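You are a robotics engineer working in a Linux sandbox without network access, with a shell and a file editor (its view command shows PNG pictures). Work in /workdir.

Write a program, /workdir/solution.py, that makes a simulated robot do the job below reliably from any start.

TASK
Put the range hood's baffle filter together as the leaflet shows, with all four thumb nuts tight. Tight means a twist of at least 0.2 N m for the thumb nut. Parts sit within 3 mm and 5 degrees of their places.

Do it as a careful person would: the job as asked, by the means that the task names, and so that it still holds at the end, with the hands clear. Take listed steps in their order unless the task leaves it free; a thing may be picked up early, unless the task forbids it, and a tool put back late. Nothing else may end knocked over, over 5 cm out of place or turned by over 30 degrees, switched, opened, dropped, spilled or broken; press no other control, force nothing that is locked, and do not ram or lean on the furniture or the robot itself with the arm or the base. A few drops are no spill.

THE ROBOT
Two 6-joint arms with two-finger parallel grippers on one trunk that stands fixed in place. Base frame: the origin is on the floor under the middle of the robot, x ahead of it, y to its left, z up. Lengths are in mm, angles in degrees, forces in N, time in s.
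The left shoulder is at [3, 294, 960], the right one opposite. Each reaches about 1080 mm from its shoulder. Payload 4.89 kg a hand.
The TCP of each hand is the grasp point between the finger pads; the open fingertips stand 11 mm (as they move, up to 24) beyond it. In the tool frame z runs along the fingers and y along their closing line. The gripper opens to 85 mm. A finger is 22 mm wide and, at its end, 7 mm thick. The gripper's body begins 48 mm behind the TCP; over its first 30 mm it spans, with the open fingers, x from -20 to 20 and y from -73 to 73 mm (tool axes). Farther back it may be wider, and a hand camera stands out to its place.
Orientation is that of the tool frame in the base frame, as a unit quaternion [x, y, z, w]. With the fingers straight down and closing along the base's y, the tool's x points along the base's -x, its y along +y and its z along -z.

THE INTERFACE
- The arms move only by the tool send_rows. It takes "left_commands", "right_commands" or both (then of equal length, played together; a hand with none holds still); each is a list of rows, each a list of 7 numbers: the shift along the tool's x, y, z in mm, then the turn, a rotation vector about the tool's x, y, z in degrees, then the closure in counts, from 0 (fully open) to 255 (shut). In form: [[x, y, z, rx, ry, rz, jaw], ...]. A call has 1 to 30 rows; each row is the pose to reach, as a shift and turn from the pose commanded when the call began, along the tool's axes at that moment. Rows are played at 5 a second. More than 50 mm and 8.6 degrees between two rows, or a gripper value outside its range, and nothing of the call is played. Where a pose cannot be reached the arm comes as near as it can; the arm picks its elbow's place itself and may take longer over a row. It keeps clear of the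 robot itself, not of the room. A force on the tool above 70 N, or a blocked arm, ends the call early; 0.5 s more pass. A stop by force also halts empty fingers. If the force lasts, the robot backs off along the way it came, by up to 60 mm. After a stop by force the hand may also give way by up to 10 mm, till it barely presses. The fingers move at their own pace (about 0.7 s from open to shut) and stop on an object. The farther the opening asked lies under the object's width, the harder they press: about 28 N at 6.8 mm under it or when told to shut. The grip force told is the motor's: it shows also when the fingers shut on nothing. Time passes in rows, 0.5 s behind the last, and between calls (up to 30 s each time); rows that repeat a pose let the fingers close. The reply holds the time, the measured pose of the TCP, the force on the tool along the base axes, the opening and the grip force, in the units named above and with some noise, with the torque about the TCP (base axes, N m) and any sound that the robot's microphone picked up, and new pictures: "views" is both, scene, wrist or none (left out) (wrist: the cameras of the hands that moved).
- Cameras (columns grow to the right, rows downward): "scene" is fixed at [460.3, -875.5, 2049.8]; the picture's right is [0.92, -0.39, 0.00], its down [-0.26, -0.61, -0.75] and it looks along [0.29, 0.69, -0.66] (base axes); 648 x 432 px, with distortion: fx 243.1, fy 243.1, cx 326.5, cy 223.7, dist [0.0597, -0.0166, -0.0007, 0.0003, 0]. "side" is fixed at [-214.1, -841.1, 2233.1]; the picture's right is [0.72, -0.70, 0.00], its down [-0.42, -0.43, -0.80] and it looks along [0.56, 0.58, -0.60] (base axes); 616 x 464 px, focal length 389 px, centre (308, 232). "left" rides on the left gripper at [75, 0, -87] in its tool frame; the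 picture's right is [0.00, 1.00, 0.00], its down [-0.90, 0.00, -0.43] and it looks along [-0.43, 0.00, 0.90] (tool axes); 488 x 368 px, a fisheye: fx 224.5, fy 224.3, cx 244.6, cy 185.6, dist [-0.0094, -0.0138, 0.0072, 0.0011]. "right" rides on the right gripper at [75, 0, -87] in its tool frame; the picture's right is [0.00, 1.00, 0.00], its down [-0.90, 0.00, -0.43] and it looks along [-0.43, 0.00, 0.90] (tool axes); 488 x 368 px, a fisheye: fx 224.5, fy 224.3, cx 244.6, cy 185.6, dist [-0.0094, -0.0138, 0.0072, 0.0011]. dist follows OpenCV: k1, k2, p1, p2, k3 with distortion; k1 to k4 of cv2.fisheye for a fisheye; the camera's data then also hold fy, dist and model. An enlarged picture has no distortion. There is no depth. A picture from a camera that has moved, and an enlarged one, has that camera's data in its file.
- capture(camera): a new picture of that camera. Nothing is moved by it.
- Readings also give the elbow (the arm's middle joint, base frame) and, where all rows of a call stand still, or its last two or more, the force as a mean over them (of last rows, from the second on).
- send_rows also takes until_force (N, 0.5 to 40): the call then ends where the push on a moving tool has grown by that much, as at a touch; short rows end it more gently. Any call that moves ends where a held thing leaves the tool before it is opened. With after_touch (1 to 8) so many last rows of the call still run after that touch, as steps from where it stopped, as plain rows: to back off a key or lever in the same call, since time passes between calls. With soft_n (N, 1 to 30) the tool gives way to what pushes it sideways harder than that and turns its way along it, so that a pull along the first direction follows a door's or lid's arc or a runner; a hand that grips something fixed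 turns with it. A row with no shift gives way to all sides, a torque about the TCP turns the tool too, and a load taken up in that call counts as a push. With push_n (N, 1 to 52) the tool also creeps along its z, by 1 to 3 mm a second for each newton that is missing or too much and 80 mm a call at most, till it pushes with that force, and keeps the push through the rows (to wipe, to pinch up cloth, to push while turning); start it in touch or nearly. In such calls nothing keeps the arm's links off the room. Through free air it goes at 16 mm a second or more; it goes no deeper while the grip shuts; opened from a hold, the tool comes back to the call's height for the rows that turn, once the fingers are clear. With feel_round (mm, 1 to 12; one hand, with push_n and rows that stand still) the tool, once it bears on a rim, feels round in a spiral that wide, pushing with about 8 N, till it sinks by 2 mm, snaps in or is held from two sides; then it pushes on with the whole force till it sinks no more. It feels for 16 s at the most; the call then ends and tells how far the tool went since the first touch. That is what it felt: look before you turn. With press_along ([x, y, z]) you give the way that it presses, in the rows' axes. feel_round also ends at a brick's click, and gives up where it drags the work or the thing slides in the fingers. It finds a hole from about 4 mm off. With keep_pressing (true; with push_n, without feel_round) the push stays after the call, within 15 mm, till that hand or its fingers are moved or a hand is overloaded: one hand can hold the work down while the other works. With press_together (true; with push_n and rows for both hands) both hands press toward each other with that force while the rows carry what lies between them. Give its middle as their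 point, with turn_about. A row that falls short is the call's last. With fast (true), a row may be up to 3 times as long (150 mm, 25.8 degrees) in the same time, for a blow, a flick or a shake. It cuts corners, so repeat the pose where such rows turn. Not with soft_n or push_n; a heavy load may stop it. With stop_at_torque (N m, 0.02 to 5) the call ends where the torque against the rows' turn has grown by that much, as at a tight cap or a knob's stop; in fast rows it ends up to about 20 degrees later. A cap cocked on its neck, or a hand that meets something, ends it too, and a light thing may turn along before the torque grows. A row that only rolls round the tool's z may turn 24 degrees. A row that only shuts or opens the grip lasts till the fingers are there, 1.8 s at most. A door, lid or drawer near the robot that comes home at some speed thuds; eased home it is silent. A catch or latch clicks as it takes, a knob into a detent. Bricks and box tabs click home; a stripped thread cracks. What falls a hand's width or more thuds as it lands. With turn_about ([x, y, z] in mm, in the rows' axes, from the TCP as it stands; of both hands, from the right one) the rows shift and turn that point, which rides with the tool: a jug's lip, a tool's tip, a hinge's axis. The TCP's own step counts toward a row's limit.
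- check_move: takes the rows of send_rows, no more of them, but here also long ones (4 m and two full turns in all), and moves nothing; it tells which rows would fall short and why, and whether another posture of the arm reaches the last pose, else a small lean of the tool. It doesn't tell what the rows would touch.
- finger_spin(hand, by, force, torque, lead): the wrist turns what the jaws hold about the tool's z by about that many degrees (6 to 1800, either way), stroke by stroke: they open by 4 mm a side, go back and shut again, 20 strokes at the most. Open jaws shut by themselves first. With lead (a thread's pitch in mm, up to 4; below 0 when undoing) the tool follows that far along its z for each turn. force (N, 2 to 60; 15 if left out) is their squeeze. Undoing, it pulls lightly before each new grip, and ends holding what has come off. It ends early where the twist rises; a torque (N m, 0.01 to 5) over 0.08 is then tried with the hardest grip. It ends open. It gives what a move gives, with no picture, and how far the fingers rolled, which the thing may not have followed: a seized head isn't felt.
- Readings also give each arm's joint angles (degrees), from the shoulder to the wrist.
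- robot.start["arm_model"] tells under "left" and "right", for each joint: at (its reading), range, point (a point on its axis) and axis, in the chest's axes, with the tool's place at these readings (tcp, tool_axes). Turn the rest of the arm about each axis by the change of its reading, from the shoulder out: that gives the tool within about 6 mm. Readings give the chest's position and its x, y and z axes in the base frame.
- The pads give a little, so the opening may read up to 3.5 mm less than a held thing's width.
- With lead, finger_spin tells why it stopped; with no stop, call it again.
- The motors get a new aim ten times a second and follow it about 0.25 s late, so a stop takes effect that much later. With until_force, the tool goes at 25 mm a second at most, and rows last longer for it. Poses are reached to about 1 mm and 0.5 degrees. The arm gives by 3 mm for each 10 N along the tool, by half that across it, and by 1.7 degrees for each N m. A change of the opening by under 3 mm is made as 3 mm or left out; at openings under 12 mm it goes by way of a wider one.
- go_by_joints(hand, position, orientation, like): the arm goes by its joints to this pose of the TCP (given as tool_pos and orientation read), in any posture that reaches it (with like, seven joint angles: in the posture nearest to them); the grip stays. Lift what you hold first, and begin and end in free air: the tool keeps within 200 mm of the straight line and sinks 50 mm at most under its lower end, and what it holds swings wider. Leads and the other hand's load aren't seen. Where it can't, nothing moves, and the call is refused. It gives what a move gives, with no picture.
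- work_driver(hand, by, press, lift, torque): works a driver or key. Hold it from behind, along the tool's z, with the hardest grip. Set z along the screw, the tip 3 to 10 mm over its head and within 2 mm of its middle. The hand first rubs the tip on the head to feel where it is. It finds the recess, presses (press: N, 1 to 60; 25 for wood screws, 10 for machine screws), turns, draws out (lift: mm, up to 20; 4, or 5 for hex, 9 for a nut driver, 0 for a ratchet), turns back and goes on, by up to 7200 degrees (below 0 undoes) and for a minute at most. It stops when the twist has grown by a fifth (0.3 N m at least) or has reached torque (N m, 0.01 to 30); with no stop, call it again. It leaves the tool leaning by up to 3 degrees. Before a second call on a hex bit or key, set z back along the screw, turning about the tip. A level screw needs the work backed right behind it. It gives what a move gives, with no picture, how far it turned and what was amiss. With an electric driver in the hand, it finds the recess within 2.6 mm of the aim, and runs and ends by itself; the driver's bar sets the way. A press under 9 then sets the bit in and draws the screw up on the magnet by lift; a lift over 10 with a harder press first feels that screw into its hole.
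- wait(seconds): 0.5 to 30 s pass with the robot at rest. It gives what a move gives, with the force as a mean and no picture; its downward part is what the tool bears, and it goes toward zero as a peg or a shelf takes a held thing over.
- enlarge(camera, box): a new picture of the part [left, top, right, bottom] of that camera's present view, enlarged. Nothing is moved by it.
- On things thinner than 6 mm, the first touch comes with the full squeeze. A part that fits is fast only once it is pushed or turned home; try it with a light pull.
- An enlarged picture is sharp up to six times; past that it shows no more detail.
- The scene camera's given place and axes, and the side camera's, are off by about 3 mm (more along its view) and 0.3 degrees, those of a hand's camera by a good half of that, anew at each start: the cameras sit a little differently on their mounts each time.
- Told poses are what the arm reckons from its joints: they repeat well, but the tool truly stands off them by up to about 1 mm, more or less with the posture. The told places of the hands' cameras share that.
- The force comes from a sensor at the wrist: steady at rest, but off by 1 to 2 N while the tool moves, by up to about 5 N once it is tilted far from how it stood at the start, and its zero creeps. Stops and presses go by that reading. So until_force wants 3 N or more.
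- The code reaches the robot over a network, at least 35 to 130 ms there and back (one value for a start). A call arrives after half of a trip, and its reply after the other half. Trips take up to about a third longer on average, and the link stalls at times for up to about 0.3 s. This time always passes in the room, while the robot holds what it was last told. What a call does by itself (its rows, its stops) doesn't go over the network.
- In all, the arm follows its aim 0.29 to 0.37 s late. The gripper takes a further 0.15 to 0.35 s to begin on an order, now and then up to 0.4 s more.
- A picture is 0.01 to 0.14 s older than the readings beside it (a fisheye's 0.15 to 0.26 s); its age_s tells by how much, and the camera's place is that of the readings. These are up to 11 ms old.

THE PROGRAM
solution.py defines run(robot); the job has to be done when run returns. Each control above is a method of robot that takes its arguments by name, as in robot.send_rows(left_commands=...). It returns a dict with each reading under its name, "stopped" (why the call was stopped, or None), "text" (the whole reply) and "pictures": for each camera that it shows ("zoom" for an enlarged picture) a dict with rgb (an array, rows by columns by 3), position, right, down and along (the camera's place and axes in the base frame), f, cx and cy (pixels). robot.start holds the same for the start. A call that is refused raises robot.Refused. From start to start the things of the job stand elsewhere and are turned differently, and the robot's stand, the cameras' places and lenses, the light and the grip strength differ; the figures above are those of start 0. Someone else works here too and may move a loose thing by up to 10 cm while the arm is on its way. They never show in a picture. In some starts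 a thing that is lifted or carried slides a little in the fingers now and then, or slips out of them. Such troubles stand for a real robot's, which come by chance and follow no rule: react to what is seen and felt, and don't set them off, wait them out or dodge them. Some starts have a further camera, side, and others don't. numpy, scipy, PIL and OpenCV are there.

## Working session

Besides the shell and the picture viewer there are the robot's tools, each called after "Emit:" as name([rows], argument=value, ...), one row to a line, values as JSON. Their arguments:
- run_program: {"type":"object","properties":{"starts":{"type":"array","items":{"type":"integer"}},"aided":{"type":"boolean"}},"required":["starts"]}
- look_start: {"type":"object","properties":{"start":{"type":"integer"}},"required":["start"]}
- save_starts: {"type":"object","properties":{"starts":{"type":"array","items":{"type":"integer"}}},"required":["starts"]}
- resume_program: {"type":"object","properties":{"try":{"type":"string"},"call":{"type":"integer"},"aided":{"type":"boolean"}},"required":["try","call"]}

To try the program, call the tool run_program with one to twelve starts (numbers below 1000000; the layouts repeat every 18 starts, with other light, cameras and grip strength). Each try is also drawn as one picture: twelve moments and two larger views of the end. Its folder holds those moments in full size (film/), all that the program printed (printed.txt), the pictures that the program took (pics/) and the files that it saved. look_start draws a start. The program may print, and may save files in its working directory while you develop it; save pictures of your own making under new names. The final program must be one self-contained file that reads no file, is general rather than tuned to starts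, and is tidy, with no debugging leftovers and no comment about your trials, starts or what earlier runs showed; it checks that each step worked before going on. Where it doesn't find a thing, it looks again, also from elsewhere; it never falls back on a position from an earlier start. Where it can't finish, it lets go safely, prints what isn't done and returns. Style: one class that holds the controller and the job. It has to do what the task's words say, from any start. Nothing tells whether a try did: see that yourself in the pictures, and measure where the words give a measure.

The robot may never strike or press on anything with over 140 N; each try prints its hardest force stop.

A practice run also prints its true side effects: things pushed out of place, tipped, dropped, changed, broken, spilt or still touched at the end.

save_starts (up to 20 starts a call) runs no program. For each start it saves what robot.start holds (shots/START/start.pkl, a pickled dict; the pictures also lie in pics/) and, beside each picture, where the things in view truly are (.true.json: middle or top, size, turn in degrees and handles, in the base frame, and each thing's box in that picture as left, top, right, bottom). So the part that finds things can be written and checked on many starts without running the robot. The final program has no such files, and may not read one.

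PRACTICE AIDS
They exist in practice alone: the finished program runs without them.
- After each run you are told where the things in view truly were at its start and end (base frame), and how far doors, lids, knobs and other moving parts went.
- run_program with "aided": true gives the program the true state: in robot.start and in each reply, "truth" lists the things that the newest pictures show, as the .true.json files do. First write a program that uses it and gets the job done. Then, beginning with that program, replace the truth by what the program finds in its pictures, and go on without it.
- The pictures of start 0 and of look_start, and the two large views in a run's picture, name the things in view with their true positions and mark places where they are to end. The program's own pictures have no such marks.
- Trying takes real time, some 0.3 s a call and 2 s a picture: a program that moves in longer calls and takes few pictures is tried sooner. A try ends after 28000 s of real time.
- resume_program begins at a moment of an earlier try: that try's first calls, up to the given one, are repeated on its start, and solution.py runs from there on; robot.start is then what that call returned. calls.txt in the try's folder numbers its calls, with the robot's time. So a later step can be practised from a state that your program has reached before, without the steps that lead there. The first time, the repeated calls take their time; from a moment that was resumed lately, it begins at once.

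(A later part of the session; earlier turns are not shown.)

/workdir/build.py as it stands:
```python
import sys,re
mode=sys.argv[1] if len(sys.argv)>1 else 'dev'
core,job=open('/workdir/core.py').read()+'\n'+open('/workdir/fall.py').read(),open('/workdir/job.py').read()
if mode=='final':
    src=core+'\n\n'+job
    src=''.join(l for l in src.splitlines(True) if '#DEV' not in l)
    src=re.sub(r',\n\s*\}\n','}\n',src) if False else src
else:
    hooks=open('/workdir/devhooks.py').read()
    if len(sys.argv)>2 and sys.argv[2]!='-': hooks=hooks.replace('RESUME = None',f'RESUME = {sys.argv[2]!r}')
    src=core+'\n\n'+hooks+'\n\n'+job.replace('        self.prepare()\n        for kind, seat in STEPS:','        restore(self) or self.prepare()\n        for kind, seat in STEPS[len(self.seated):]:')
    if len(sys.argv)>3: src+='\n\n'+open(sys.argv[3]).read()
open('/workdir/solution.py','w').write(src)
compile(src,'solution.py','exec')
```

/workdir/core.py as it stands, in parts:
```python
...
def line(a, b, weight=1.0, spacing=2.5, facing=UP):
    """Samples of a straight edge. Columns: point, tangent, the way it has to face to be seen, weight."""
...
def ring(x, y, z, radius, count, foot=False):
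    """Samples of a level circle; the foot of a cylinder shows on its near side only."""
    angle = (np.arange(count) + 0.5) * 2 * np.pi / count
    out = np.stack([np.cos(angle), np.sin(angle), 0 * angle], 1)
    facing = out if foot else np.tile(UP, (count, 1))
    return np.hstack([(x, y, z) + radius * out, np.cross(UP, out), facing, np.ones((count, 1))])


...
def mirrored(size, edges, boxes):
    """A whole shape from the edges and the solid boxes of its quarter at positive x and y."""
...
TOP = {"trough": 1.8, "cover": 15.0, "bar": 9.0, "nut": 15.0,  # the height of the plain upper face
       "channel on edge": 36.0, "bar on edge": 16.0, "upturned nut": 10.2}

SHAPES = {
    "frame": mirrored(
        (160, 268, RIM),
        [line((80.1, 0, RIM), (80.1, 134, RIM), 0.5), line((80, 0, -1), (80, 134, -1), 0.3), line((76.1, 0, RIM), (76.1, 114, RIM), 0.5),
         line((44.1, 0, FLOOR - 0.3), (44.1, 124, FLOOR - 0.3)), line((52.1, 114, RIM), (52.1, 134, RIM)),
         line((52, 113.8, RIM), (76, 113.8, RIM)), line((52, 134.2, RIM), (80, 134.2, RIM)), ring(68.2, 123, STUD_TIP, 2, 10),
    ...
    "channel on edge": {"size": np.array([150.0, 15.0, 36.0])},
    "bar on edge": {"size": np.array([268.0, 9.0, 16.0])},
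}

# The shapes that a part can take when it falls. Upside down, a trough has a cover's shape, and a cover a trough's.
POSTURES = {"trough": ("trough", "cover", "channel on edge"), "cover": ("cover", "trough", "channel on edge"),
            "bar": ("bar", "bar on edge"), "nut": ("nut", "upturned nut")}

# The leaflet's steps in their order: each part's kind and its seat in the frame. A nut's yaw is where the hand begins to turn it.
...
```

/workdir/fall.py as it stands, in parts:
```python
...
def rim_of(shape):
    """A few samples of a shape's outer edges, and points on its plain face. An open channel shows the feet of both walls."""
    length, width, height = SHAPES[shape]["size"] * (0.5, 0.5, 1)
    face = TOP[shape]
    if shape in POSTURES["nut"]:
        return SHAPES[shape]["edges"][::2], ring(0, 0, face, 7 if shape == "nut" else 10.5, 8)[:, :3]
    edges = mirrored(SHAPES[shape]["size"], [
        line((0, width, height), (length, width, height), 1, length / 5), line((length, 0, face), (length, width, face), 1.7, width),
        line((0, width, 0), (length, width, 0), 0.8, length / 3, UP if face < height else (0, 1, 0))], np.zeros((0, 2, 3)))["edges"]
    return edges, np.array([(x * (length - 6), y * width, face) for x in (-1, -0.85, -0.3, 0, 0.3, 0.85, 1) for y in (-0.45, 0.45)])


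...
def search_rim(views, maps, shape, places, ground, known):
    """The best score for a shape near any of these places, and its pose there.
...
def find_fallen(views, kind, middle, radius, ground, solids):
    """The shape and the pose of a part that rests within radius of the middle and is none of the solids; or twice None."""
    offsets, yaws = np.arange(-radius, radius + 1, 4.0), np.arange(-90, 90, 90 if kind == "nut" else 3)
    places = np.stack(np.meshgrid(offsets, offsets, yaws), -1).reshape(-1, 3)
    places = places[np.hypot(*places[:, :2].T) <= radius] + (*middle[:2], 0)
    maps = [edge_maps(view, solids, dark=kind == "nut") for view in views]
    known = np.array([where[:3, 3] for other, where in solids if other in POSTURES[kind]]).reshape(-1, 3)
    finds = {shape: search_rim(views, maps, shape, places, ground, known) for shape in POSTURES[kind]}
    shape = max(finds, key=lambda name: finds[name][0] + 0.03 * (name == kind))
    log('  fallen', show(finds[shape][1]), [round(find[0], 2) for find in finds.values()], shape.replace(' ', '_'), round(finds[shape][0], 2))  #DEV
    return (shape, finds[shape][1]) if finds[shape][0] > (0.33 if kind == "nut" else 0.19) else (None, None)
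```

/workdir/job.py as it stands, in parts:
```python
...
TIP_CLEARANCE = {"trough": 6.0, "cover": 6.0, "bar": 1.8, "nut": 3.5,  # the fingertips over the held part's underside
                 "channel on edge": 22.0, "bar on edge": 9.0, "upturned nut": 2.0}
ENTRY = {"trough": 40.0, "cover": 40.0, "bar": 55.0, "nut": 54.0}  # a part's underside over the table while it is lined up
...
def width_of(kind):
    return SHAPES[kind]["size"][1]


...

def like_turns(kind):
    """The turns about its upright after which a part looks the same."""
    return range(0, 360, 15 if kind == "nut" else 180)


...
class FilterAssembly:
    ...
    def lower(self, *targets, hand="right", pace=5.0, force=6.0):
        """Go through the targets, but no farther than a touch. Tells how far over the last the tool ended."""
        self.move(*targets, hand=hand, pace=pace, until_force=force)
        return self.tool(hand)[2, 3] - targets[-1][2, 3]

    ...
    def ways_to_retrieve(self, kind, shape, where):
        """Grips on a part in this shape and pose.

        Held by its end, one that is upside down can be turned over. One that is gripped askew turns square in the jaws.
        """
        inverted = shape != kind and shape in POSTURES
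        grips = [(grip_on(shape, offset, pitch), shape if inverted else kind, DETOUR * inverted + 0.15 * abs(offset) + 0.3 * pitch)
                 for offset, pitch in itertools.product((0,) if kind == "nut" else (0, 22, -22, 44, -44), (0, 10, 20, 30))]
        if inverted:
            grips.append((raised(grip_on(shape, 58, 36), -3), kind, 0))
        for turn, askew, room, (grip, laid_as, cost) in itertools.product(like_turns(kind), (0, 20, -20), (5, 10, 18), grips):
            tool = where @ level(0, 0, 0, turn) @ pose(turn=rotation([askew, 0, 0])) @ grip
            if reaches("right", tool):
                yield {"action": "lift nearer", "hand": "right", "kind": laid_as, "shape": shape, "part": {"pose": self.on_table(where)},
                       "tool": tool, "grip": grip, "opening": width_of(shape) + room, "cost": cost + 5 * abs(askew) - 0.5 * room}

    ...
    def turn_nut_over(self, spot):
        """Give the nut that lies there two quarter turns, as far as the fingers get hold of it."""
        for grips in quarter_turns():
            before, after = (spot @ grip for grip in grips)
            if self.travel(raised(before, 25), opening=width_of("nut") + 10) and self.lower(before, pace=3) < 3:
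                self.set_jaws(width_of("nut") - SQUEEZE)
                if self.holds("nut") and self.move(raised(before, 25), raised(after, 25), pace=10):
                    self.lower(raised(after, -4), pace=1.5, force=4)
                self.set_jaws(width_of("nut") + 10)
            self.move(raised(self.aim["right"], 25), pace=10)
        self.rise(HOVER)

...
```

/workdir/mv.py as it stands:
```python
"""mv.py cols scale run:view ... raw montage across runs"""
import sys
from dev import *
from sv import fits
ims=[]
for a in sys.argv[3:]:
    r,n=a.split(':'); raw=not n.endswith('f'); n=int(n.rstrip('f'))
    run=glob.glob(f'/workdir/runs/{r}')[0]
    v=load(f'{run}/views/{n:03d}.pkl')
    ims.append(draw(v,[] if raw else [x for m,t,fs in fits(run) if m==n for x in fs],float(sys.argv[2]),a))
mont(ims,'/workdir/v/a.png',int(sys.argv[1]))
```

View /workdir/v/inc.png

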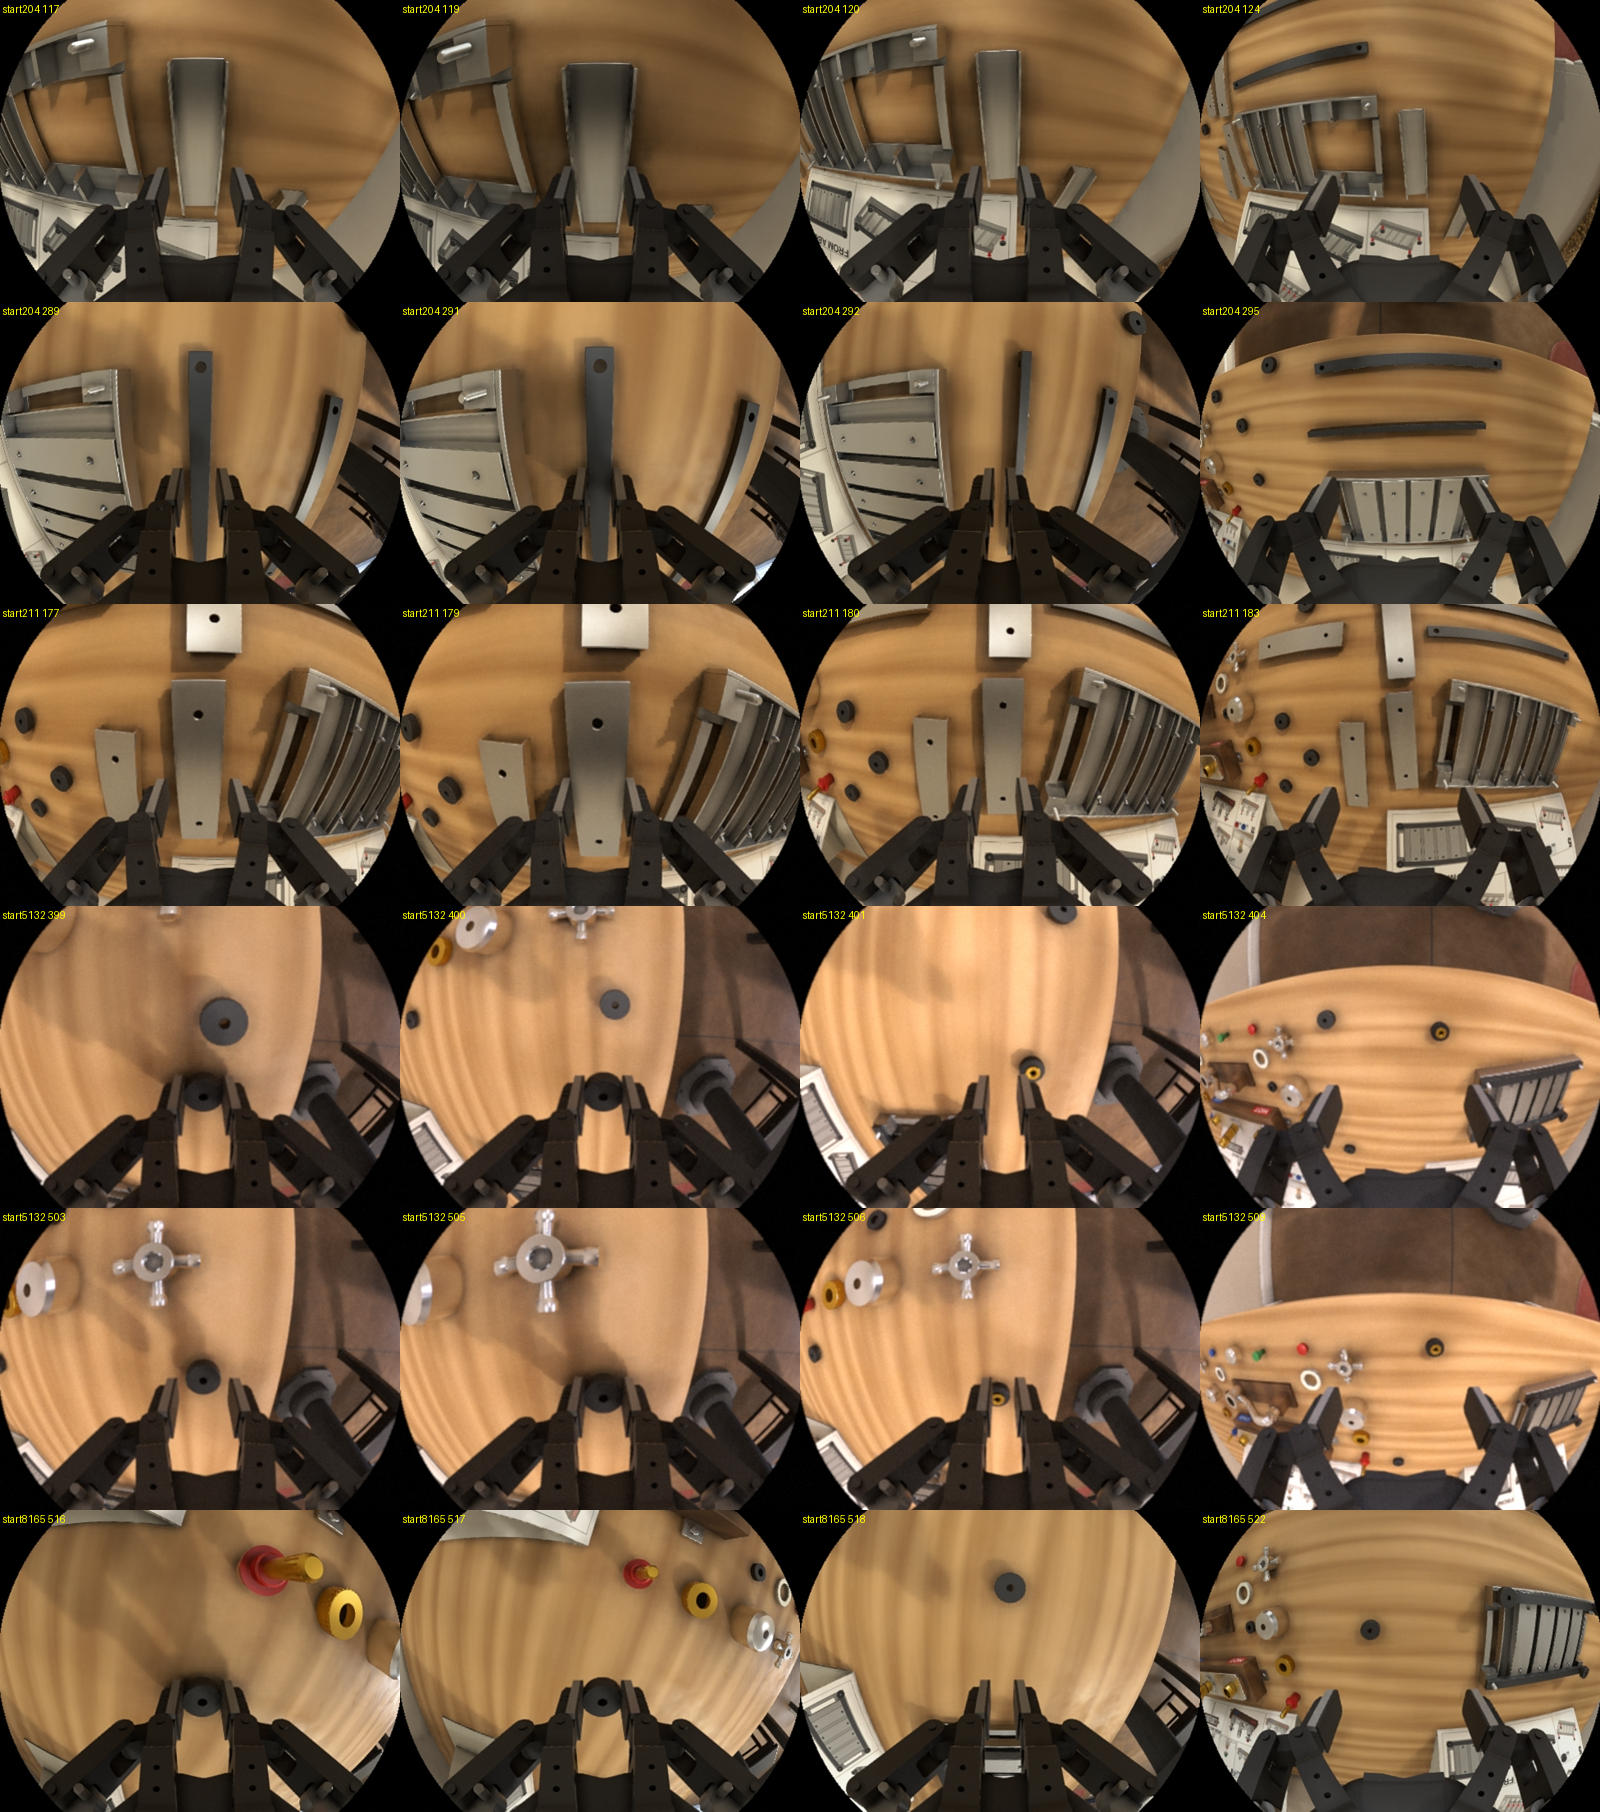

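```bash
cd /workdir && python3 sm.py 038 | cut -c1-900; awk '/CHECKPOINT 14/,0' runs/038_start37/log.txt | grep -v "  seen\|  move\| view\|  frame" | cut -c1-200 | head -70; grep -h "TRUTH" runs/03*/log.txt | grep " 75[2-4].0\]" | grep " \(8[0-9]\|9[0-9]\) err" | head -20; grep -l "TRUTH.* 753.0\].* \(8[0-9]\|9[0-9]\) err" runs/*/log.txt; cat t12.py; cat x9.py
```

```text
038_start37 |0 p <DROP> |1 p i3 |2 p STOP@25 F0.41 <t0 e0 th@28> p i4 |3 Sr p i4 |4 Sr p <DROP> F0.4 <t0 e0 th@51> TROUBLE@51 p <nograsp@54> p <nograsp@56> Sr p i4 |5 p <DROP> F0.46 <t12 e1 cr@71> R F0.49 <t0 e0 cr@74> TROUBLE@74 p i-0 |6 p <DROP> F0.4 <t20 e0 cr@89> R F0.48 <t0 e0 cr@92> TROUBLE@92 p STOP@96 F0.49 <t0 e0 cr@99> p i2 |7 p i2 |8 p <DROP> F0.49 <t0 e0 cr@120> TROUBLE@120 p i3 |9 p d(0.76 -0.5,-1.7) <DROP> |10 p d(0.75 -0.3,-1.8) <DROP> F0.32 <t0 e1 br@140> R F0.38 <t0 e1 br@143> TROUBLE@143 p d(0.74 -0.1,-1.6) i-0 |11 p i6 |12 p i6 |13 p <DROP> F0.48 <t0 e1 nt@172> TROUBLE@172 p i6 |14 r p <DROP> F0.57 <t180 e0 ut@191> R F0.37 <t90 e3 nt@194> R <noretrieve@194> F0.34 <t90 e7 nt@197> TROUBLE@197 p u0.31 <nograsp@200> p u0.34 u0.28 <nograsp@203> F0.35 <t90 e7 nt@206> u0.32 p u0.34 u0.33 <nograsp@209> F0.36 <t90 e6 nt@212> p u0.33 <nograsp@215> F0.36 <t90 e4 nt@218> u0.28 t 1
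038_start60 |0 p i-0 |1 p i3 |2 p <DROP> F0.3 <t27 e1 th@31> R F0.37 <t0 e1 th@34> TROUBLE@34 p i3 |3 p i3 |4 Sl p i5 |5 p i0 |6 p i2 |7 p <DROP> F0.48 <t10 e1 cr@78> R F0.49 <t0 e0 cr@81> TROUBLE@81 p i3 |8 p i2 |9 p d(0.75 -0.5,-1.5) <DROP> f-9.7 f-9.8 F0.37 <t0 e1 br@103> TROUBLE@103 p d(0.75 -0.8,-1.4) i0 |10 PULL Sr p d(0.78 -0.2,-1.5) <DROP> F0.26 <t15 e2 br@120> R F0.37 <t0 e1 br@123> TROUBLE@123 p i-0 |11 PULL p i6 |12 p i6 |13 p <DROP> F0.37 <t0 e1 nt@153> R F0.46 <t0 e1 nt@156> TROUBLE@156 p i6 |14 p <DROP> F0.57 <t180 e1 ut@171> R F0.55 <t0 e0 nt@174> TROUBLE@174 p i6 |15 t 2099.8 views 182
CHECKPOINT 14 clock 1893.9
 move right [1025.7 -469.9 889.7 -0. 18. 0. ] miss [-0.21 0.63 0.64 -0.06 0.17 -0.35] F [0.3, 0.5, -1.9] T [-0.06, -0.08, -0.02] w 85.1 0.1 None 1899.5 
 seen nut 0.98 0.64 0.49 [1046.91 -470.01 739.68 -0. -0. -0.02]
pick nut lift nearer [-3.9 0. 28.8 -0. 18. 0. ] 82.2 [1046.91 -470.01 739.54 0. 0. -0.02]
 move right [1041. -469.9 823.3 -0. 18. 0. ] miss [-1.1 -0.09 0.15 0.03 0.17 0.21] F [0.2, 0.3, -0.7] T [-0.04, -0.05, -0.01] w 35.7 0.0 None 1903.1 
 move right [1043. -470. 790.3 -0. 18. 0. ] miss [0.13 0.11 0.38 0.03 0.17 0.21] F [-0.2, 0.2, -1.6] T [-0.02, -0.13, -0.02] w 35.7 0.1 None 1904.8 
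 under 0.66 0.62 [-0.63 0.26 0.04 -0. -0.02 -0.13]
 move right [1043. -470. 768.3 -0. 18. 0. ] miss [0.35 0.01 0.42 0.03 0.17 0.21] F [0.4, -0.2, -1.2] T [0.02, -0.03, 0.01] w 35.7 0.1 None 1906.6 
 move right [1042.9 -470. 768.2 -0.1 17.9 0. ] miss [ 0.27 -0.09 0.39 -0.05 0.12 -0.31] F [0.3, -0.2, -0.9] T [0.03, -0.05, 0.01] w 26.2 21.1 None 1909.2 
 under 0.61 0.54 [-0.52 0.56 0.02 0. -0.01 -0. ]
 move right [1040.9 -469.9 831.7 0. 17.9 -0. ] miss [-0.47 -0.17 -0.16 -0.03 0.08 -0.21] F [0.1, 0.7, -1.4] T [-0.09, -0.09, -0.04] w 26.2 21.5 None 1911.3 
 slid 0.66 0.57 [ 0.36 -0.3 -0.3 ] believed [[1.0, 0.0003, 0.0, 1044.8927], [-0.0003, 1.0, -0.0, -469.4478], [-0.0, -0.0, 1.0, 803.8418]]
spot 4.9 [ 945.96 -468.66 739.54 0. 0. -0. ]
 move right [ 942.4 -469.3 831.7 0.2 17.8 -0. ] miss [-0.06 0.02 0.23 0.01 0. 0.02] F [0.6, 0.2, -1.5] T [-0.01, -0.03, -0.02] w 26.2 21.7 None 1913.4 
 move right [ 942.4 -469.3 755.7 0.2 17.8 -0. ] miss [ -4.08 -0.19 -11.29 0.01 0. 0.02] F [-0.2, 0.0, -0.2] T [0.03, -0.08, 0.01] w 26.2 21.1 stopped in row 25 (right hand): TOUCH 1918.9 
 move right [ 942.8 -469.5 767.7 0.2 17.8 -0. ] miss [ 0. -0.1 -0. -0. -0. -0. ] F [0.0, 0.1, -1.1] T [-0.02, -0.09, 0.0] w 36.9 0.0 None 1920.7 
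 move right [ 933.6 -469.5 796.3 0.2 17.8 -0. ] miss [ 0.28 0.05 0.5 -0. -0. -0. ] F [-0.2, 0.4, -2.0] T [-0.04, -0.13, -0.03] w 36.9 0.1 None 1922.2 
 move right [ 933.6 -469.5 864.5 0.2 17.8 -0. ] miss [ 0.37 0.44 0.24 -0. -0. -0. ] F [0.5, 0.3, -1.3] T [-0.05, -0.02, -0.03] w 36.9 0.2 None 1923.3 
 move right [ 946. -468.7 864.5 90. 0. 0. ] miss [-0.26 0.06 -0.46 0.08 -0.24 0.32] F [-0.5, 0.1, -0.9] T [-0.01, -0.1, -0.01] w 85.1 0.0 None 1928.6 
 seen nut 0.98 0.66 0.73 [ 946.85 -469.14 739.62 0. -0. -0. ]
pick nut seat [-0. 0. 27.1 -0. 0. 0. ] 0.3 [ 946.85 -469.14 739.54 0. 0. -0. ]
 move right [ 946.8 -469.1 821.7 90. 0. 0. ] miss [ 0.06 0.45 0.08 0.16 -0. 0.08] F [-0.1, 0.1, -0.4] T [-0.01, -0.05, 0.01] w 35.3 0.0 None 1932.3 
 move right [ 946.8 -469.1 788.7 90. 0. 0. ] miss [-0.34 0.05 0.28 0.24 0.08 0.08] F [-0.7, 0.3, -1.3] T [-0.03, -0.13, -0.01] w 35.3 0.0 None 1934.0 
 under 0.69 0.63 [-0.36 -0. 0.04 -0. 0. -0.16]
 move right [ 946.8 -469.1 766.7 90. 0. 0. ] miss [-0.44 0.15 -0.12 0.24 0.08 0.08] F [-0.1, 0.0, -0.7] T [0.01, -0.06, 0.01] w 35.3 0.1 None 1935.7 
 move right [ 946.8 -469. 766.7 90. -0. -0.1] miss [-0.31 0.1 -0.09 0.17 0.06 0.05] F [-0.1, 0.1, -0.7] T [0.0, -0.06, 0.0] w 26.2 22.0 None 1938.1 
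 under 0.61 0.52 [-0.32 0.7 0.06 -0.01 -0.01 -0.21]
 move right [ 946.8 -468.9 830.8 90. -0. -0.1] miss [-0.51 0.37 0.2 0.12 0.04 0.04] F [0.0, 0.1, -1.2] T [0.0, -0.04, -0.03] w 26.2 21.1 None 1940.2 
 slid 0.7 0.61 [ 0.02 -0.2 -0.06] believed [[0.0037, -1.0, 0.0, 945.848], [1.0, 0.0037, -0.0, -469.1538], [-0.0, -0.0, 1.0, 803.3418]]
 move right [ 875.2 -321.3 830.9 84.3 0.1 -0.2] miss [ 0.1 -0.01 -0. 0. -0. 0. ] F [0.4, 0.1, -0.6] T [0.0, 0.01, 0.0] w 18.6 0.0 None 1944.5 
NOTE DROP
NOTE recover
 move right [ 875.2 -321.3 864.5 84.3 0.1 -0.2] miss [-0.21 0.22 -0.16 0. -0. 0. ] F [-0.7, 0.0, -1.5] T [0.02, -0.14, 0.0] w 18.6 0.1 None 1945.4 
 move right [ 894. -377.8 909.5 95. 0. 0. ] miss [-0.68 -0.7 -0.16 -0.25 0.23 0.22] F [0.3, 0.5, -1.2] T [-0.05, 0.01, -0.01] w 85.1 0.1 None 1947.5 
 move right [ 872.2 -357.9 909.5 -0. 0. 0. ] miss [ 0.32 0.42 -0.16 -0.11 0.23 0. ] F [-0.7, -0.3, -0.9] T [0.05, -0.14, -0.01] w 85.1 0.1 None 1952.4 
 move right [ 894. -338. 909.5 -95. 0. 0. ] miss [ 0.19 -0.08 -0.46 0.08 0.08 -0.06] F [-1.1, -0.3, -0.8] T [0.04, -0.19, -0.01] w 85.1 0.0 None 1957.3 
 frame 0.65 [-1.77 0.18 0.01 0.08 0.01 0.12]
 seen nut 0.54 0.35 0.17 [892.67 -26.95 741.34 0.01 -0. -0.08]
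 seen nut 0.4 0.62 0.44 [ 886.21 -386.14 737.82 -0. -0. 0.08]
 fallen [ 887.47 -386.09 739.89 2.48 -0.12 -92.47] [0.41, 0.57] upturned_nut 0.57
TRUTH [887.0, -386.0, 747.0] -71.0 180 err 0.4
NOTE t180 e0 ut
retrieve nut upturned nut [ 887.5 -386.1 765.2 87.5 0. 0. ] [-0. 0. 25.6 -0. 0. 0. ] 45.0 0.0
 move right [ 890.5 -363.5 909.7 2. -0. -0. ] miss [ 0.21 -0.17 0.28 -0.13 0.1 0.03] F [-0.3, 0.2, -0.5] T [-0.01, -0.05, 0.01] w 45.2 0.0 None 1971.9 
 move right [ 887.5 -386.1 830.2 87.5 0. 0. ] miss [0.11 0.06 0.48 0. 0. 0.29] F [-0.5, 0.0, -1.4] T [-0.01, -0.11, 0.0] w 45.2 0.1 None 1976.4 
 move right [ 887.5 -386.1 765.2 87.5 0. 0. ] miss [-0.11 -0.33 -0.52 0. 0. 0.29] F [-0.2, -0.1, -0.7] T [0.01, -0.06, 0.01] w 45.2 0.1 None 1981.5 
 move right [ 887.6 -386.1 765.3 87.4 0. 0. ] miss [-0.17 -0.22 -0.47 0. 0. 0.2 ] F [-0.3, 0.2, -0.7] T [-0.02, -0.08, 0.01] w 27.0 21.1 None 1984.0 
 move right [ 887.6 -386. 864.5 87.4 0. 0. ] miss [-0.39 0.46 -0.16 0. 0. 0.14] F [-0.3, 0.8, -1.8] T [-0.1, -0.09, -0.02] w 26.2 21.6 None 1988.7 
spot 2.7 [ 881.96 -436.66 739.54 0. 0. 85. ]
 move right [ 882. -436.7 829.2 85. 0. 0. ] miss [ 0.51 -0.28 -0.12 -0. 0. -0.38] F [-0.8, -0.7, -1.0] T [0.12, -0.16, -0.01] w 26.2 21.2 None 1990.6 
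 move right [ 882. -436.7 753.2 85. 0. 0. ] miss [ 0.22 -0.16 -12.32 -0. 0. -0.38] F [-0.9, 0.8, -0.4] T [-0.09, -0.11, 0.01] w 26.2 21.7 stopped in row 25 (right hand): TOUCH 1996.2 
 move right [ 882.1 -436.9 765.5 85.4 0. 0. ] miss [-0.1 0.01 0. 0. 0. 0.57] F [-0.9, 0.8, -1.3] T [-0.1, -0.14, 0.0] w 36.9 0.0 None 1997.9 
 move right [ 882.1 -436.9 795.5 85.2 0. 0. ] miss [0.04 0.1 0.1 0. 0. 0.4 ] F [-0.3, -0.2, -1.7] T [0.05, -0.07, -0.01] w 36.9 0.2 None 1999.2 
 move right [ 882.1 -436.9 864.5 85.1 0. 0. ] miss [-0.08 -0.02 -0.06 0.16 -0.01 0.28] F [-0.4, -0.2, -0.9] T [0.03, -0.09, -0.02] w 36.9 0.1 None 2000.3 
 move right [ 883. -424.3 788.9 85. -48. 0. ] miss [-0.06 0.14 0.1 -0.19 0.41 0.07] F [-1.3, -0.6, 0.7] T [0.15, -0.18, 0.22] w 36.9 0.2 None 2003.4 
 move right [ 883. -424.3 763.9 85. -48. 0. ] miss [ 0.69 -0.68 -0.26 -0.1 -0.42 0. ] F [1.7, -1.2, 2.4] T [0.34, -0.09, -0.1] w 36.9 0.0 None 2006.0 
 move right [ 883.2 -424.4 764.1 85. -47.9 0. ] miss [-0.01 -0.26 0.02 -0.2 0.29 -0.04] F [0.6, 0.1, 0.0] T [0.01, -0.13, 0.01] w 26.2 21.7 None 2008.3 
 move right [ 880.3 -455.9 790.4 85. 42. 0. ] miss [-0.17 0.28 -0.28 0.12 0.11 -0.36] F [-0.8, 0.6, -1.6] T [0.04, -0.13, -0.11] w 26.2 21.2 None 2012.9 
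 move right [ 880.3 -455.9 761.4 85. 42. 0. ] miss [-3.33 0.09 -3.62 0.12 0.11 -0.36] F [-0.6, 1.4, 0.0] T [-0.07, -0.12, -0.08] w 26.2 20.9 stopped in row 19 (right hand): TOUCH 2017.2 
 move right [ 880.2 -455.8 766.3 85.2 41.9 -0.3] miss [-0.01 -0.1 0.01 -0.28 -0.32 0.2 ] F [-0.7, 0.7, -1.3] T [0.03, -0.11, -0.09] w 37.6 0.1 None 2018.9 
 move right [ 880.2 -455.8 791.3 85.2 42. -0.2] miss [ 0.22 0.22 0.07 -0.2 -0.22 0.14] F [-1.0, 1.4, -2.2] T [0.02, -0.15, -0.16] w 37.6 0.1 None 2020.2 
 move right [ 883.4 -420.4 789.9 85. -48. 0. ] miss [ 0.86 -0.37 0.1 -0.2 -0.16 0.05] F [-0.7, -1.1, -0.2] T [0.1, -0.12, 0.13] w 37.6 0.0 None 2024.5 
 move right [ 883.4 -420.4 764.9 85. -48. 0. ] miss [ 2.59 0.01 -2.76 0. -0.53 -0.04] F [-0.9, -1.1, 0.2] T [0.12, -0.14, 0.16] w 37.6 0.2 stopped in row 9 (right hand): TOUCH 2027.2 
 move right [ 883.4 -420.1 793.7 85. -47.5 0. ] miss [-0.29 -0.08 -0.02 -0.21 0.74 -0.25] F [-1.0, -1.5, -0.8] T [0.08, -0.14, 0.13] w 37.6 0.1 None 2028.5 
 move right [ 883.4 -420. 864.5 85. -47.7 0.1] miss [-0.22 -0.18 0.26 -0.08 0.44 -0.15] F [-0.8, -0.8, -1.1] T [-0.02, -0.12, 0.12] w 37.6 0.1 None 2029.6 
 move right [ 845.7 -418.5 909.5 0.2 -23.2 0.1] miss [-0.06 0.83 -0.09 0.24 0.31 0.23] F [-1.3, 0.3, -0.4] T [-0.04, -0.15, 0.03] w 85.1 0.1 None 2034.3 
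 move right [ 878.5 -417. 909.5 -80. 0. 0. ] miss [ 0.7 0.44 -0.26 -0.07 -0.09 0.02] F [-1.1, 0.6, -1.4] T [-0.08, -0.21, 0.0] w 85.1 0.0 None 2039.1 
 move right [ 863.2 -443.5 909.5 20. 0. 0. ] miss [-0.39 0.39 0.24 0.07 0.25 0.19] F [-0.1, 0.4, -1.4] T [-0.04, -0.05, 0.01] w 85.1 0.1 None 2044.8 
 move right [ 885.4 -456.4 909.5 100. 0. 0. ] miss [-0.1 0.22 -0.36 -0.09 0.07 0.18] F [-0.6, 1.0, -1.2] T [-0.15, -0.12, 0.01] w 85.1 0.1 None 2049.5 
 frame 0.66 [-0.11 0.43 -0.13 0.06 -0.01 -0.14]
TRUTH [882.0, -439.0, 754.0] -5.0 90 err 3.6
TRUTH [882.0, -439.0, 754.0] -5.0 90 err 7.7
TRUTH [881.0, -439.0, 754.0] -6.0 90 err 7.6
TRUTH [880.0, -439.0, 754.0] -6.0 90 err 6.7
TRUTH [880.0, -439.0, 753.0] -6.0 90 err 4.9
runs/038_start37/log.txt
import sys,os,time
sys.argv,args=sys.argv[:1],sys.argv[1:]
import t7
from t7 import *
def onen(f):
    c=pickle.load(open(f,'rb')); t=c['truth']
    views=[load(f'{os.path.dirname(f)}/views/{n:03d}.pkl') for n in c['views']]
    solids=[('frame',c['frame']),*((k,c['frame']@s) for k,s in c['seated']),*c['loose']]
    finds=[]
    def spy(*a):
        r=t7.SR(*a); finds.append((*r,a[2])); return r
    t7.search_rim=spy; t0=time.time()
    shape,at=find_fallen(views,'nut',c['where'][:3,3],c['radius'],c['heights']+c['table'],solids)
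    cen=t['centre'] if t else [0,0,0]
    return '%s tilt %s z %d off %.0f -> %s | '%(f[5:-4],t and t['tilt'],cen[2],np.linalg.norm(np.array(cen[:2])-c['where'][:2,3]),shape)+' '.join('%.2f e%.1f t%.0f (%.0f,%.0f,%.0f);'%(s,np.linalg.norm(apply(p,(0,0,8))-cen),np.degrees(np.arccos(p[2,2])),*p[:3,3]) for s,p,_ in finds)+' %.0fs'%(time.time()-t0)
if __name__=='__main__':
    import multiprocessing as mp
    with mp.Pool(2) as pool:
        for r in pool.imap(onen,sorted(f for a in args for f in glob.glob(f'runs/{a}*/case*.pkl'))): print(r)
class NutDrop(FilterAssembly):
    def __init__(self,robot):
        super().__init__(robot)
        global find_fallen
        self.ff=find_fallen; find_fallen=self.find_fallen; self.T={}; self.others=[]
    def view(self,hand='right'):
        v=super().view(hand)
        self.T[_D['n']]=[t for t in self.reply.get('truth') or [] if 'nut' in t['name']]
        return v
    def find_fallen(self,views,kind,middle,radius,ground,solids):
        first=_D['n']-2
        rest=[p['pose'][:2,3] for p in self.known('nut')]+self.others
        T=[t for n in range(first,first+3) for t in self.T[n] if all(np.linalg.norm(np.array(t['centre'][:2])-r)>6 for r in rest)]
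        t=min(T,key=lambda t:np.linalg.norm(np.array(t['centre'][:2])-middle[:2]),default=None)
        pickle.dump({'views':[first,first+1,first+2],'kind':'nut','where':pose(middle),'radius':radius,'truth':t,'heights':self.height_maps()[1].astype(np.uint8),'table':self.table,'frame':self.frame,'seated':list(self.seated),'loose':[(p['kind'],p['pose']) for p in self.loose]},open(f'case{first:03d}.pkl','wb'))
        shape,found=self.ff(views,kind,middle,radius,ground,solids)
        err=99 if found is None or t is None else np.linalg.norm(apply(found,(0,0,8))-t['centre'])
        log('NUT',t and (t['centre'],t['tilt'],apply(np.linalg.inv(self.frame),t['centre']).round(0).tolist()),shape,'err',round(err,1),'view',first)
        if t is None or 60<t['tilt']<120:
            if t: self.others.append(np.array(t['centre'][:2]))
            raise Unfinished('lost')
        want='nut' if t['tilt']<90 else 'upturned nut'
        if err>6 or shape!=want:
            log('NUT assisted')
            return want,level(*t['centre'][:2],t['centre'][2]-8)
        return shape,found
    def drop(self, plan):
        at=self.frame@level(self.rng.uniform(-62,62),self.rng.uniform(-120,120),0)
        self.travel(level(*at[:2,3],self.table+CARRY,0)@plan['grip'])
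        self.lower(raised(self.aim['right'],-self.rng.uniform(5,22)))
        self.set_jaws(37); self.carried=None
        return self.held_at(plan)
    def assemble(self):
        restore(self)
        self.rng=np.random.default_rng(int(abs(self.frame[0,3]*1000))%100000)
        if FIRST:
            self.loose=[]; self.others=[np.array(p) for p in FIRST]
            for p in FIRST:
                self.others=self.others[1:]
                at=level(*p,self.table); self.move(raised(self.aim['right'],1))
                try: self.recover({'kind':'nut','part':{'pose':at}},at)
                except Unfinished as e: log('NUT',e)
        for trial in range(TRIALS):
            seat=STEPS[11+trial%4][1]
            if not self.known('nut'): break
            plan=self.close_in(self.plan_next('nut',seat),seat)
            if plan is None or not self.pick(plan): continue
            if plan['action']!='seat':
                self.put_down(plan); continue
            log('NUT DROP')
            try: self.recover(plan,self.drop(plan))
            except Unfinished as e: log('NUT',e)
FIRST=[(837,-512),(944,-334)]; TRIALS=8
def run(robot): NutDrop(robot).run()
```

```bash
cd /workdir && cp core.py old/core_a.py && cp fall.py old/fall_a.py && cp job.py old/job_a.py && python3 - <<'EOF'
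def sub(f,pairs):
    s=open(f).read()
    for a,b in pairs:
        assert s.count(a)==1,(f,a,s.count(a))
        s=s.replace(a,b)
    open(f,'w').write(s)
sub('core.py',[
('''"upturned nut": 10.2}
''','''"upturned nut": 10.2, "nut on edge": 26.8}
'''),
('''    "bar on edge": {"size": np.array([268.0, 9.0, 16.0])},
''','''    "bar on edge": {"size": np.array([268.0, 9.0, 16.0])},
    "nut on edge": {"size": np.array([27.0, 15.0, 27.0])},
'''),
('''"nut": ("nut", "upturned nut")}
''','''"nut": ("nut", "upturned nut", "nut on edge")}
ROUND = ("nut", "upturned nut")
''')])
sub('fall.py',[
('''    if shape in POSTURES["nut"]:
        return SHAPES[shape]["edges"][::2], ring(0, 0, face, 7 if shape == "nut" else 10.5, 8)[:, :3]
''','''    if shape in ROUND:
        return SHAPES[shape]["edges"][::2], ring(0, 0, face, 7 if shape == "nut" else 10.5, 8)[:, :3]
    if shape == "nut on edge":
        radius = face / 2
        arc = [(radius * np.cos(angle), 5.1, radius * (1 + np.sin(angle))) for angle in np.radians(np.arange(-90, 91, 15))]
        edges = [line(a, b, 1, 9, np.add(a, b) / face + (0, 0.6, -1))[:1] for a, b in zip(arc, arc[1:])]
        edges = mirrored(SHAPES[shape]["size"], [*edges, line((radius, 0, radius), (radius, 5, radius), 1.5)], np.zeros((0, 2, 3)))["edges"]
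        return edges, np.array([(x, y, radius + np.sqrt(radius ** 2 - x ** 2)) for x in (-9, -3, 3, 9) for y in (-2, 2)])
'''),
('''np.arange(-90, 90, 90 if kind == "nut" else 3)''','''np.arange(-90, 90, 15 if kind == "nut" else 3)'''),
('''    finds = {shape: search_rim(views, maps, shape, places, ground, known) for shape in POSTURES[kind]}
''','''    finds = {shape: search_rim(views, maps, shape, places[places[:, 2] % 90 == 0] if shape in ROUND else places, ground, known)
             for shape in POSTURES[kind]}
''')])
sub('job.py',[
('''"upturned nut": 2.0}''','''"upturned nut": 2.0, "nut on edge": 14.0}'''),
('''def like_turns(kind):
    """The turns about its upright after which a part looks the same."""
    return range(0, 360, 15 if kind == "nut" else 180)''','''def like_turns(shape):
    """The turns about its upright after which a shape looks the same."""
    return range(0, 360, 15 if shape in ROUND else 180)'''),
('''itertools.product(like_turns(kind), (0, 20, -20)''','''itertools.product(like_turns(shape), (0, 20, -20)'''),
('''opening=width_of("nut") + 10) and self.lower(before, pace=3) < 3''','''opening=width_of("nut") + 16) and self.lower(before, pace=3) < 3'''),
])
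EOF
python3 build.py dev && head -12 t7.py && ls runs/*/case*.pkl | wc -l && ls -d runs/03[0-8]* && python3 mv.py 5 0.7 038_start37:192 038_start37:193 038_start37:194 038_start37:196 038_start37:197; nproc
```

```text
import sys,time,os
os.environ['OMP_NUM_THREADS']='1'
from dev import *
cv2.setNumThreads(1)
from dev import show
def log(*a,**k): pass
exec(open('job.py').read().replace('#DEV',''))
P={'damp':0.5,'end':1.7,'foot':0.8,'gap':20,'base':0.3,'thick':3,'roll':8,'face':2}
for a in sys.argv[1:]:
    if '=' in a: k,v=a.split('='); P[k]=eval(v)
exec(open('fall.py').read())
SR=search_rim
433
runs/030_start104
runs/031_start104
runs/032_start100
runs/033_start100
runs/034_start100
runs/035_start104
runs/036_start103
runs/037_start37
runs/037_start47
runs/037_start50
runs/037_start56
runs/037_start59
runs/037_start60
runs/037_start63
runs/037_start66
runs/038_start37
runs/038_start60
2
```

View /workdir/v/a.png

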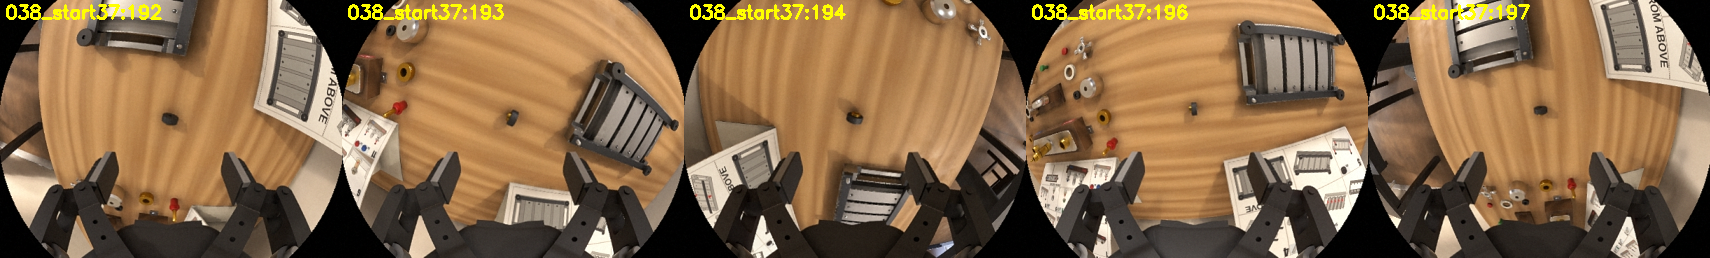

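```bash
cd /workdir && sed -i "s/for f in glob.glob(f'runs\/{a}\*\/case\*.pkl'))/for f in glob.glob(f'runs\/{a}*\/case*.pkl') if pickle.load(open(f,'rb'))['kind']=='nut')/; s/apply(p,(0,0,8))-cen/apply(p,(0,0,SHAPES[_]['size'][2]\/2))-cen/; s/ t%.0f (%.0f,%.0f,%.0f);'/ t%.0f y%.0f;'/; s/,\*p\[:3,3\]) for/,yaw_of(p)) for/; s/'%s tilt %s z %d off %.0f -> %s | '%(f\[5:-4\],t and t\['tilt'\]/'%s tilt %s z %d off %.0f -> %s | '%(f[5:-4],t and (t['tilt'],t['yaw'])/" t12.py && time python3 t12.py 038 037 | sed 's/_start//; s/case//' | cut -c1-170
```

```text
03747/191 tilt (0, -21.0) z 774 off 8 -> nut | 0.40 e1.0 t5 y-2; 0.31 e5.4 t19 y-92; 0.30 e3.6 t40 y-25; 13s
03747/194 tilt (0, -16.0) z 748 off 1 -> nut | 0.46 e1.0 t0 y-96; 0.38 e3.9 t15 y-88; 0.29 e7.8 t36 y22; 12s
03747/213 tilt (180, -78.0) z 747 off 9 -> upturned nut | 0.38 e4.2 t10 y-90; 0.55 e2.0 t4 y7; 0.36 e8.3 t40 y2; 13s
03747/216 tilt (0, -92.0) z 748 off 1 -> nut | 0.54 e1.0 t1 y-85; 0.47 e3.6 t15 y-90; 0.36 e7.4 t42 y-40; 12s
03750/145 tilt (54, -150.0) z 753 off 9 -> nut | 0.39 e6.3 t3 y-85; 0.38 e2.1 t36 y-87; 0.34 e3.7 t8 y2; 12s
03750/162 tilt (32, -146.0) z 750 off 2 -> nut | 0.41 e2.9 t34 y-87; 0.39 e2.9 t4 y-85; 0.34 e4.2 t9 y0; 12s
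03750/165 tilt (0, -136.0) z 748 off 2 -> nut | 0.52 e1.0 t1 y-97; 0.45 e2.4 t15 y-96; 0.35 e5.7 t12 y2; 12s
03750/172 tilt (0, -125.0) z 789 off 39 -> nut | 0.39 e0.5 t4 y-1; 0.35 e4.5 t17 y-2; 0.32 e2.0 t39 y5; 12s
03750/175 tilt (0, -124.0) z 748 off 1 -> nut | 0.53 e1.8 t1 y-96; 0.45 e2.2 t9 y3; 0.38 e5.9 t39 y-81; 12s
03756/157 tilt (0, -169.0) z 748 off 7 -> nut | 0.44 e1.6 t2 y-90; 0.39 e2.7 t13 y5; 0.28 e4.9 t2 y-1; 12s
03756/176 tilt (180, 55.0) z 747 off 41 -> upturned nut | 0.42 e1.7 t0 y6; 0.57 e1.3 t2 y-82; 0.33 e6.4 t47 y-92; 12s
03756/179 tilt (0, -39.0) z 748 off 1 -> nut | 0.52 e1.9 t0 y-95; 0.46 e3.7 t22 y-86; 0.35 e5.1 t3 y12; 12s
03759/163 tilt (0, 1.0) z 748 off 0 -> nut | 0.54 e1.4 t1 y-90; 0.45 e3.2 t15 y-92; 0.36 e6.7 t39 y-91; 14s
03759/170 tilt (0, 4.0) z 748 off 19 -> nut | 0.53 e2.1 t1 y-91; 0.45 e2.3 t12 y3; 0.35 e5.9 t10 y16; 14s
03759/189 tilt (0, -111.0) z 748 off 20 -> nut | 0.54 e1.8 t1 y8; 0.46 e3.4 t18 y-89; 0.37 e7.3 t42 y-95; 16s
03763/161 tilt (2, 39.0) z 775 off 12 -> nut | 0.39 e0.7 t2 y-88; 0.31 e2.5 t14 y10; 0.32 e2.2 t45 y-12; 15s
03763/164 tilt (0, 22.0) z 748 off 0 -> nut | 0.46 e1.6 t1 y-94; 0.39 e2.8 t11 y-2; 0.32 e6.4 t43 y-96; 16s
03763/183 tilt (0, -49.0) z 748 off 24 -> nut | 0.53 e1.1 t2 y-91; 0.46 e2.4 t13 y-87; 0.35 e6.0 t13 y-44; 15s
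03766/171 tilt (0, -85.0) z 774 off 4 -> nut | 0.40 e1.6 t7 y7; 0.35 e5.0 t18 y-4; 0.34 e2.6 t36 y-3; 15s
03766/174 tilt (0, -93.0) z 748 off 1 -> nut | 0.48 e0.4 t1 y-93; 0.42 e3.4 t11 y-96; 0.32 e8.2 t44 y82; 14s
03766/193 tilt (180, 29.0) z 747 off 59 -> upturned nut | 0.39 e4.2 t15 y-93; 0.54 e2.1 t4 y1; 0.32 e7.8 t53 y-19; 14s
03766/196 tilt (0, -138.0) z 748 off 1 -> nut | 0.52 e1.3 t1 y-96; 0.47 e2.4 t10 y0; 0.35 e7.4 t7 y-3; 14s
03837/170 tilt (0, -14.0) z 748 off 43 -> nut | 0.48 e1.3 t2 y-98; 0.41 e3.0 t18 y-1; 0.31 e6.5 t25 y39; 13s
03837/189 tilt (180, -71.0) z 747 off 29 -> upturned nut | 0.41 e1.0 t3 y-89; 0.57 e0.4 t2 y-92; 0.33 e6.5 t49 y-1; 13s
03837/192 tilt (90, -5.0) z 754 off 2 -> nut on edge | 0.37 e3.6 t40 y-1; 0.36 e1.4 t36 y1; 0.40 e2.1 t3 y-7; 12s
03837/195 tilt (90, -5.0) z 754 off 8 -> nut on edge | 0.34 e7.7 t1 y-99; 0.32 e0.9 t37 y2; 0.38 e1.5 t6 y-3; 14s
03837/204 tilt (90, -6.0) z 754 off 1 -> nut on edge | 0.35 e7.6 t2 y-1; 0.34 e1.0 t39 y-2; 0.42 e2.6 t2 y-6; 13s
03837/210 tilt (90, -6.0) z 754 off 0 -> nut on edge | 0.36 e6.7 t5 y-1; 0.33 e3.5 t22 y-1; 0.42 e2.6 t3 y-5; 14s
03837/216 tilt (90, -6.0) z 753 off 1 -> nut on edge | 0.36 e4.9 t7 y-1; 0.34 e0.5 t40 y-3; 0.41 e2.5 t3 y-6; 13s
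03860/151 tilt (0, -13.0) z 789 off 40 -> nut | 0.37 e2.1 t5 y-5; 0.31 e5.4 t9 y-89; 0.29 e7.5 t14 y-12; 13s
03860/154 tilt (0, -9.0) z 748 off 1 -> nut | 0.46 e1.1 t1 y-98; 0.40 e2.8 t13 y-89; 0.30 e5.8 t3 y16; 14s
03860/169 tilt (180, -72.0) z 747 off 47 -> upturned nut | 0.41 e1.1 t1 y-92; 0.57 e1.4 t4 y-93; 0.36 e4.4 t70 y80; 13s
03860/172 tilt (0, 4.0) z 748 off 3 -> nut | 0.55 e0.9 t1 y-97; 0.46 e3.6 t23 y-103; 0.37 e7.0 t38 y-80; 13s
real	3m44.963s
user	7m11.605s
sys	0m1.127s
```

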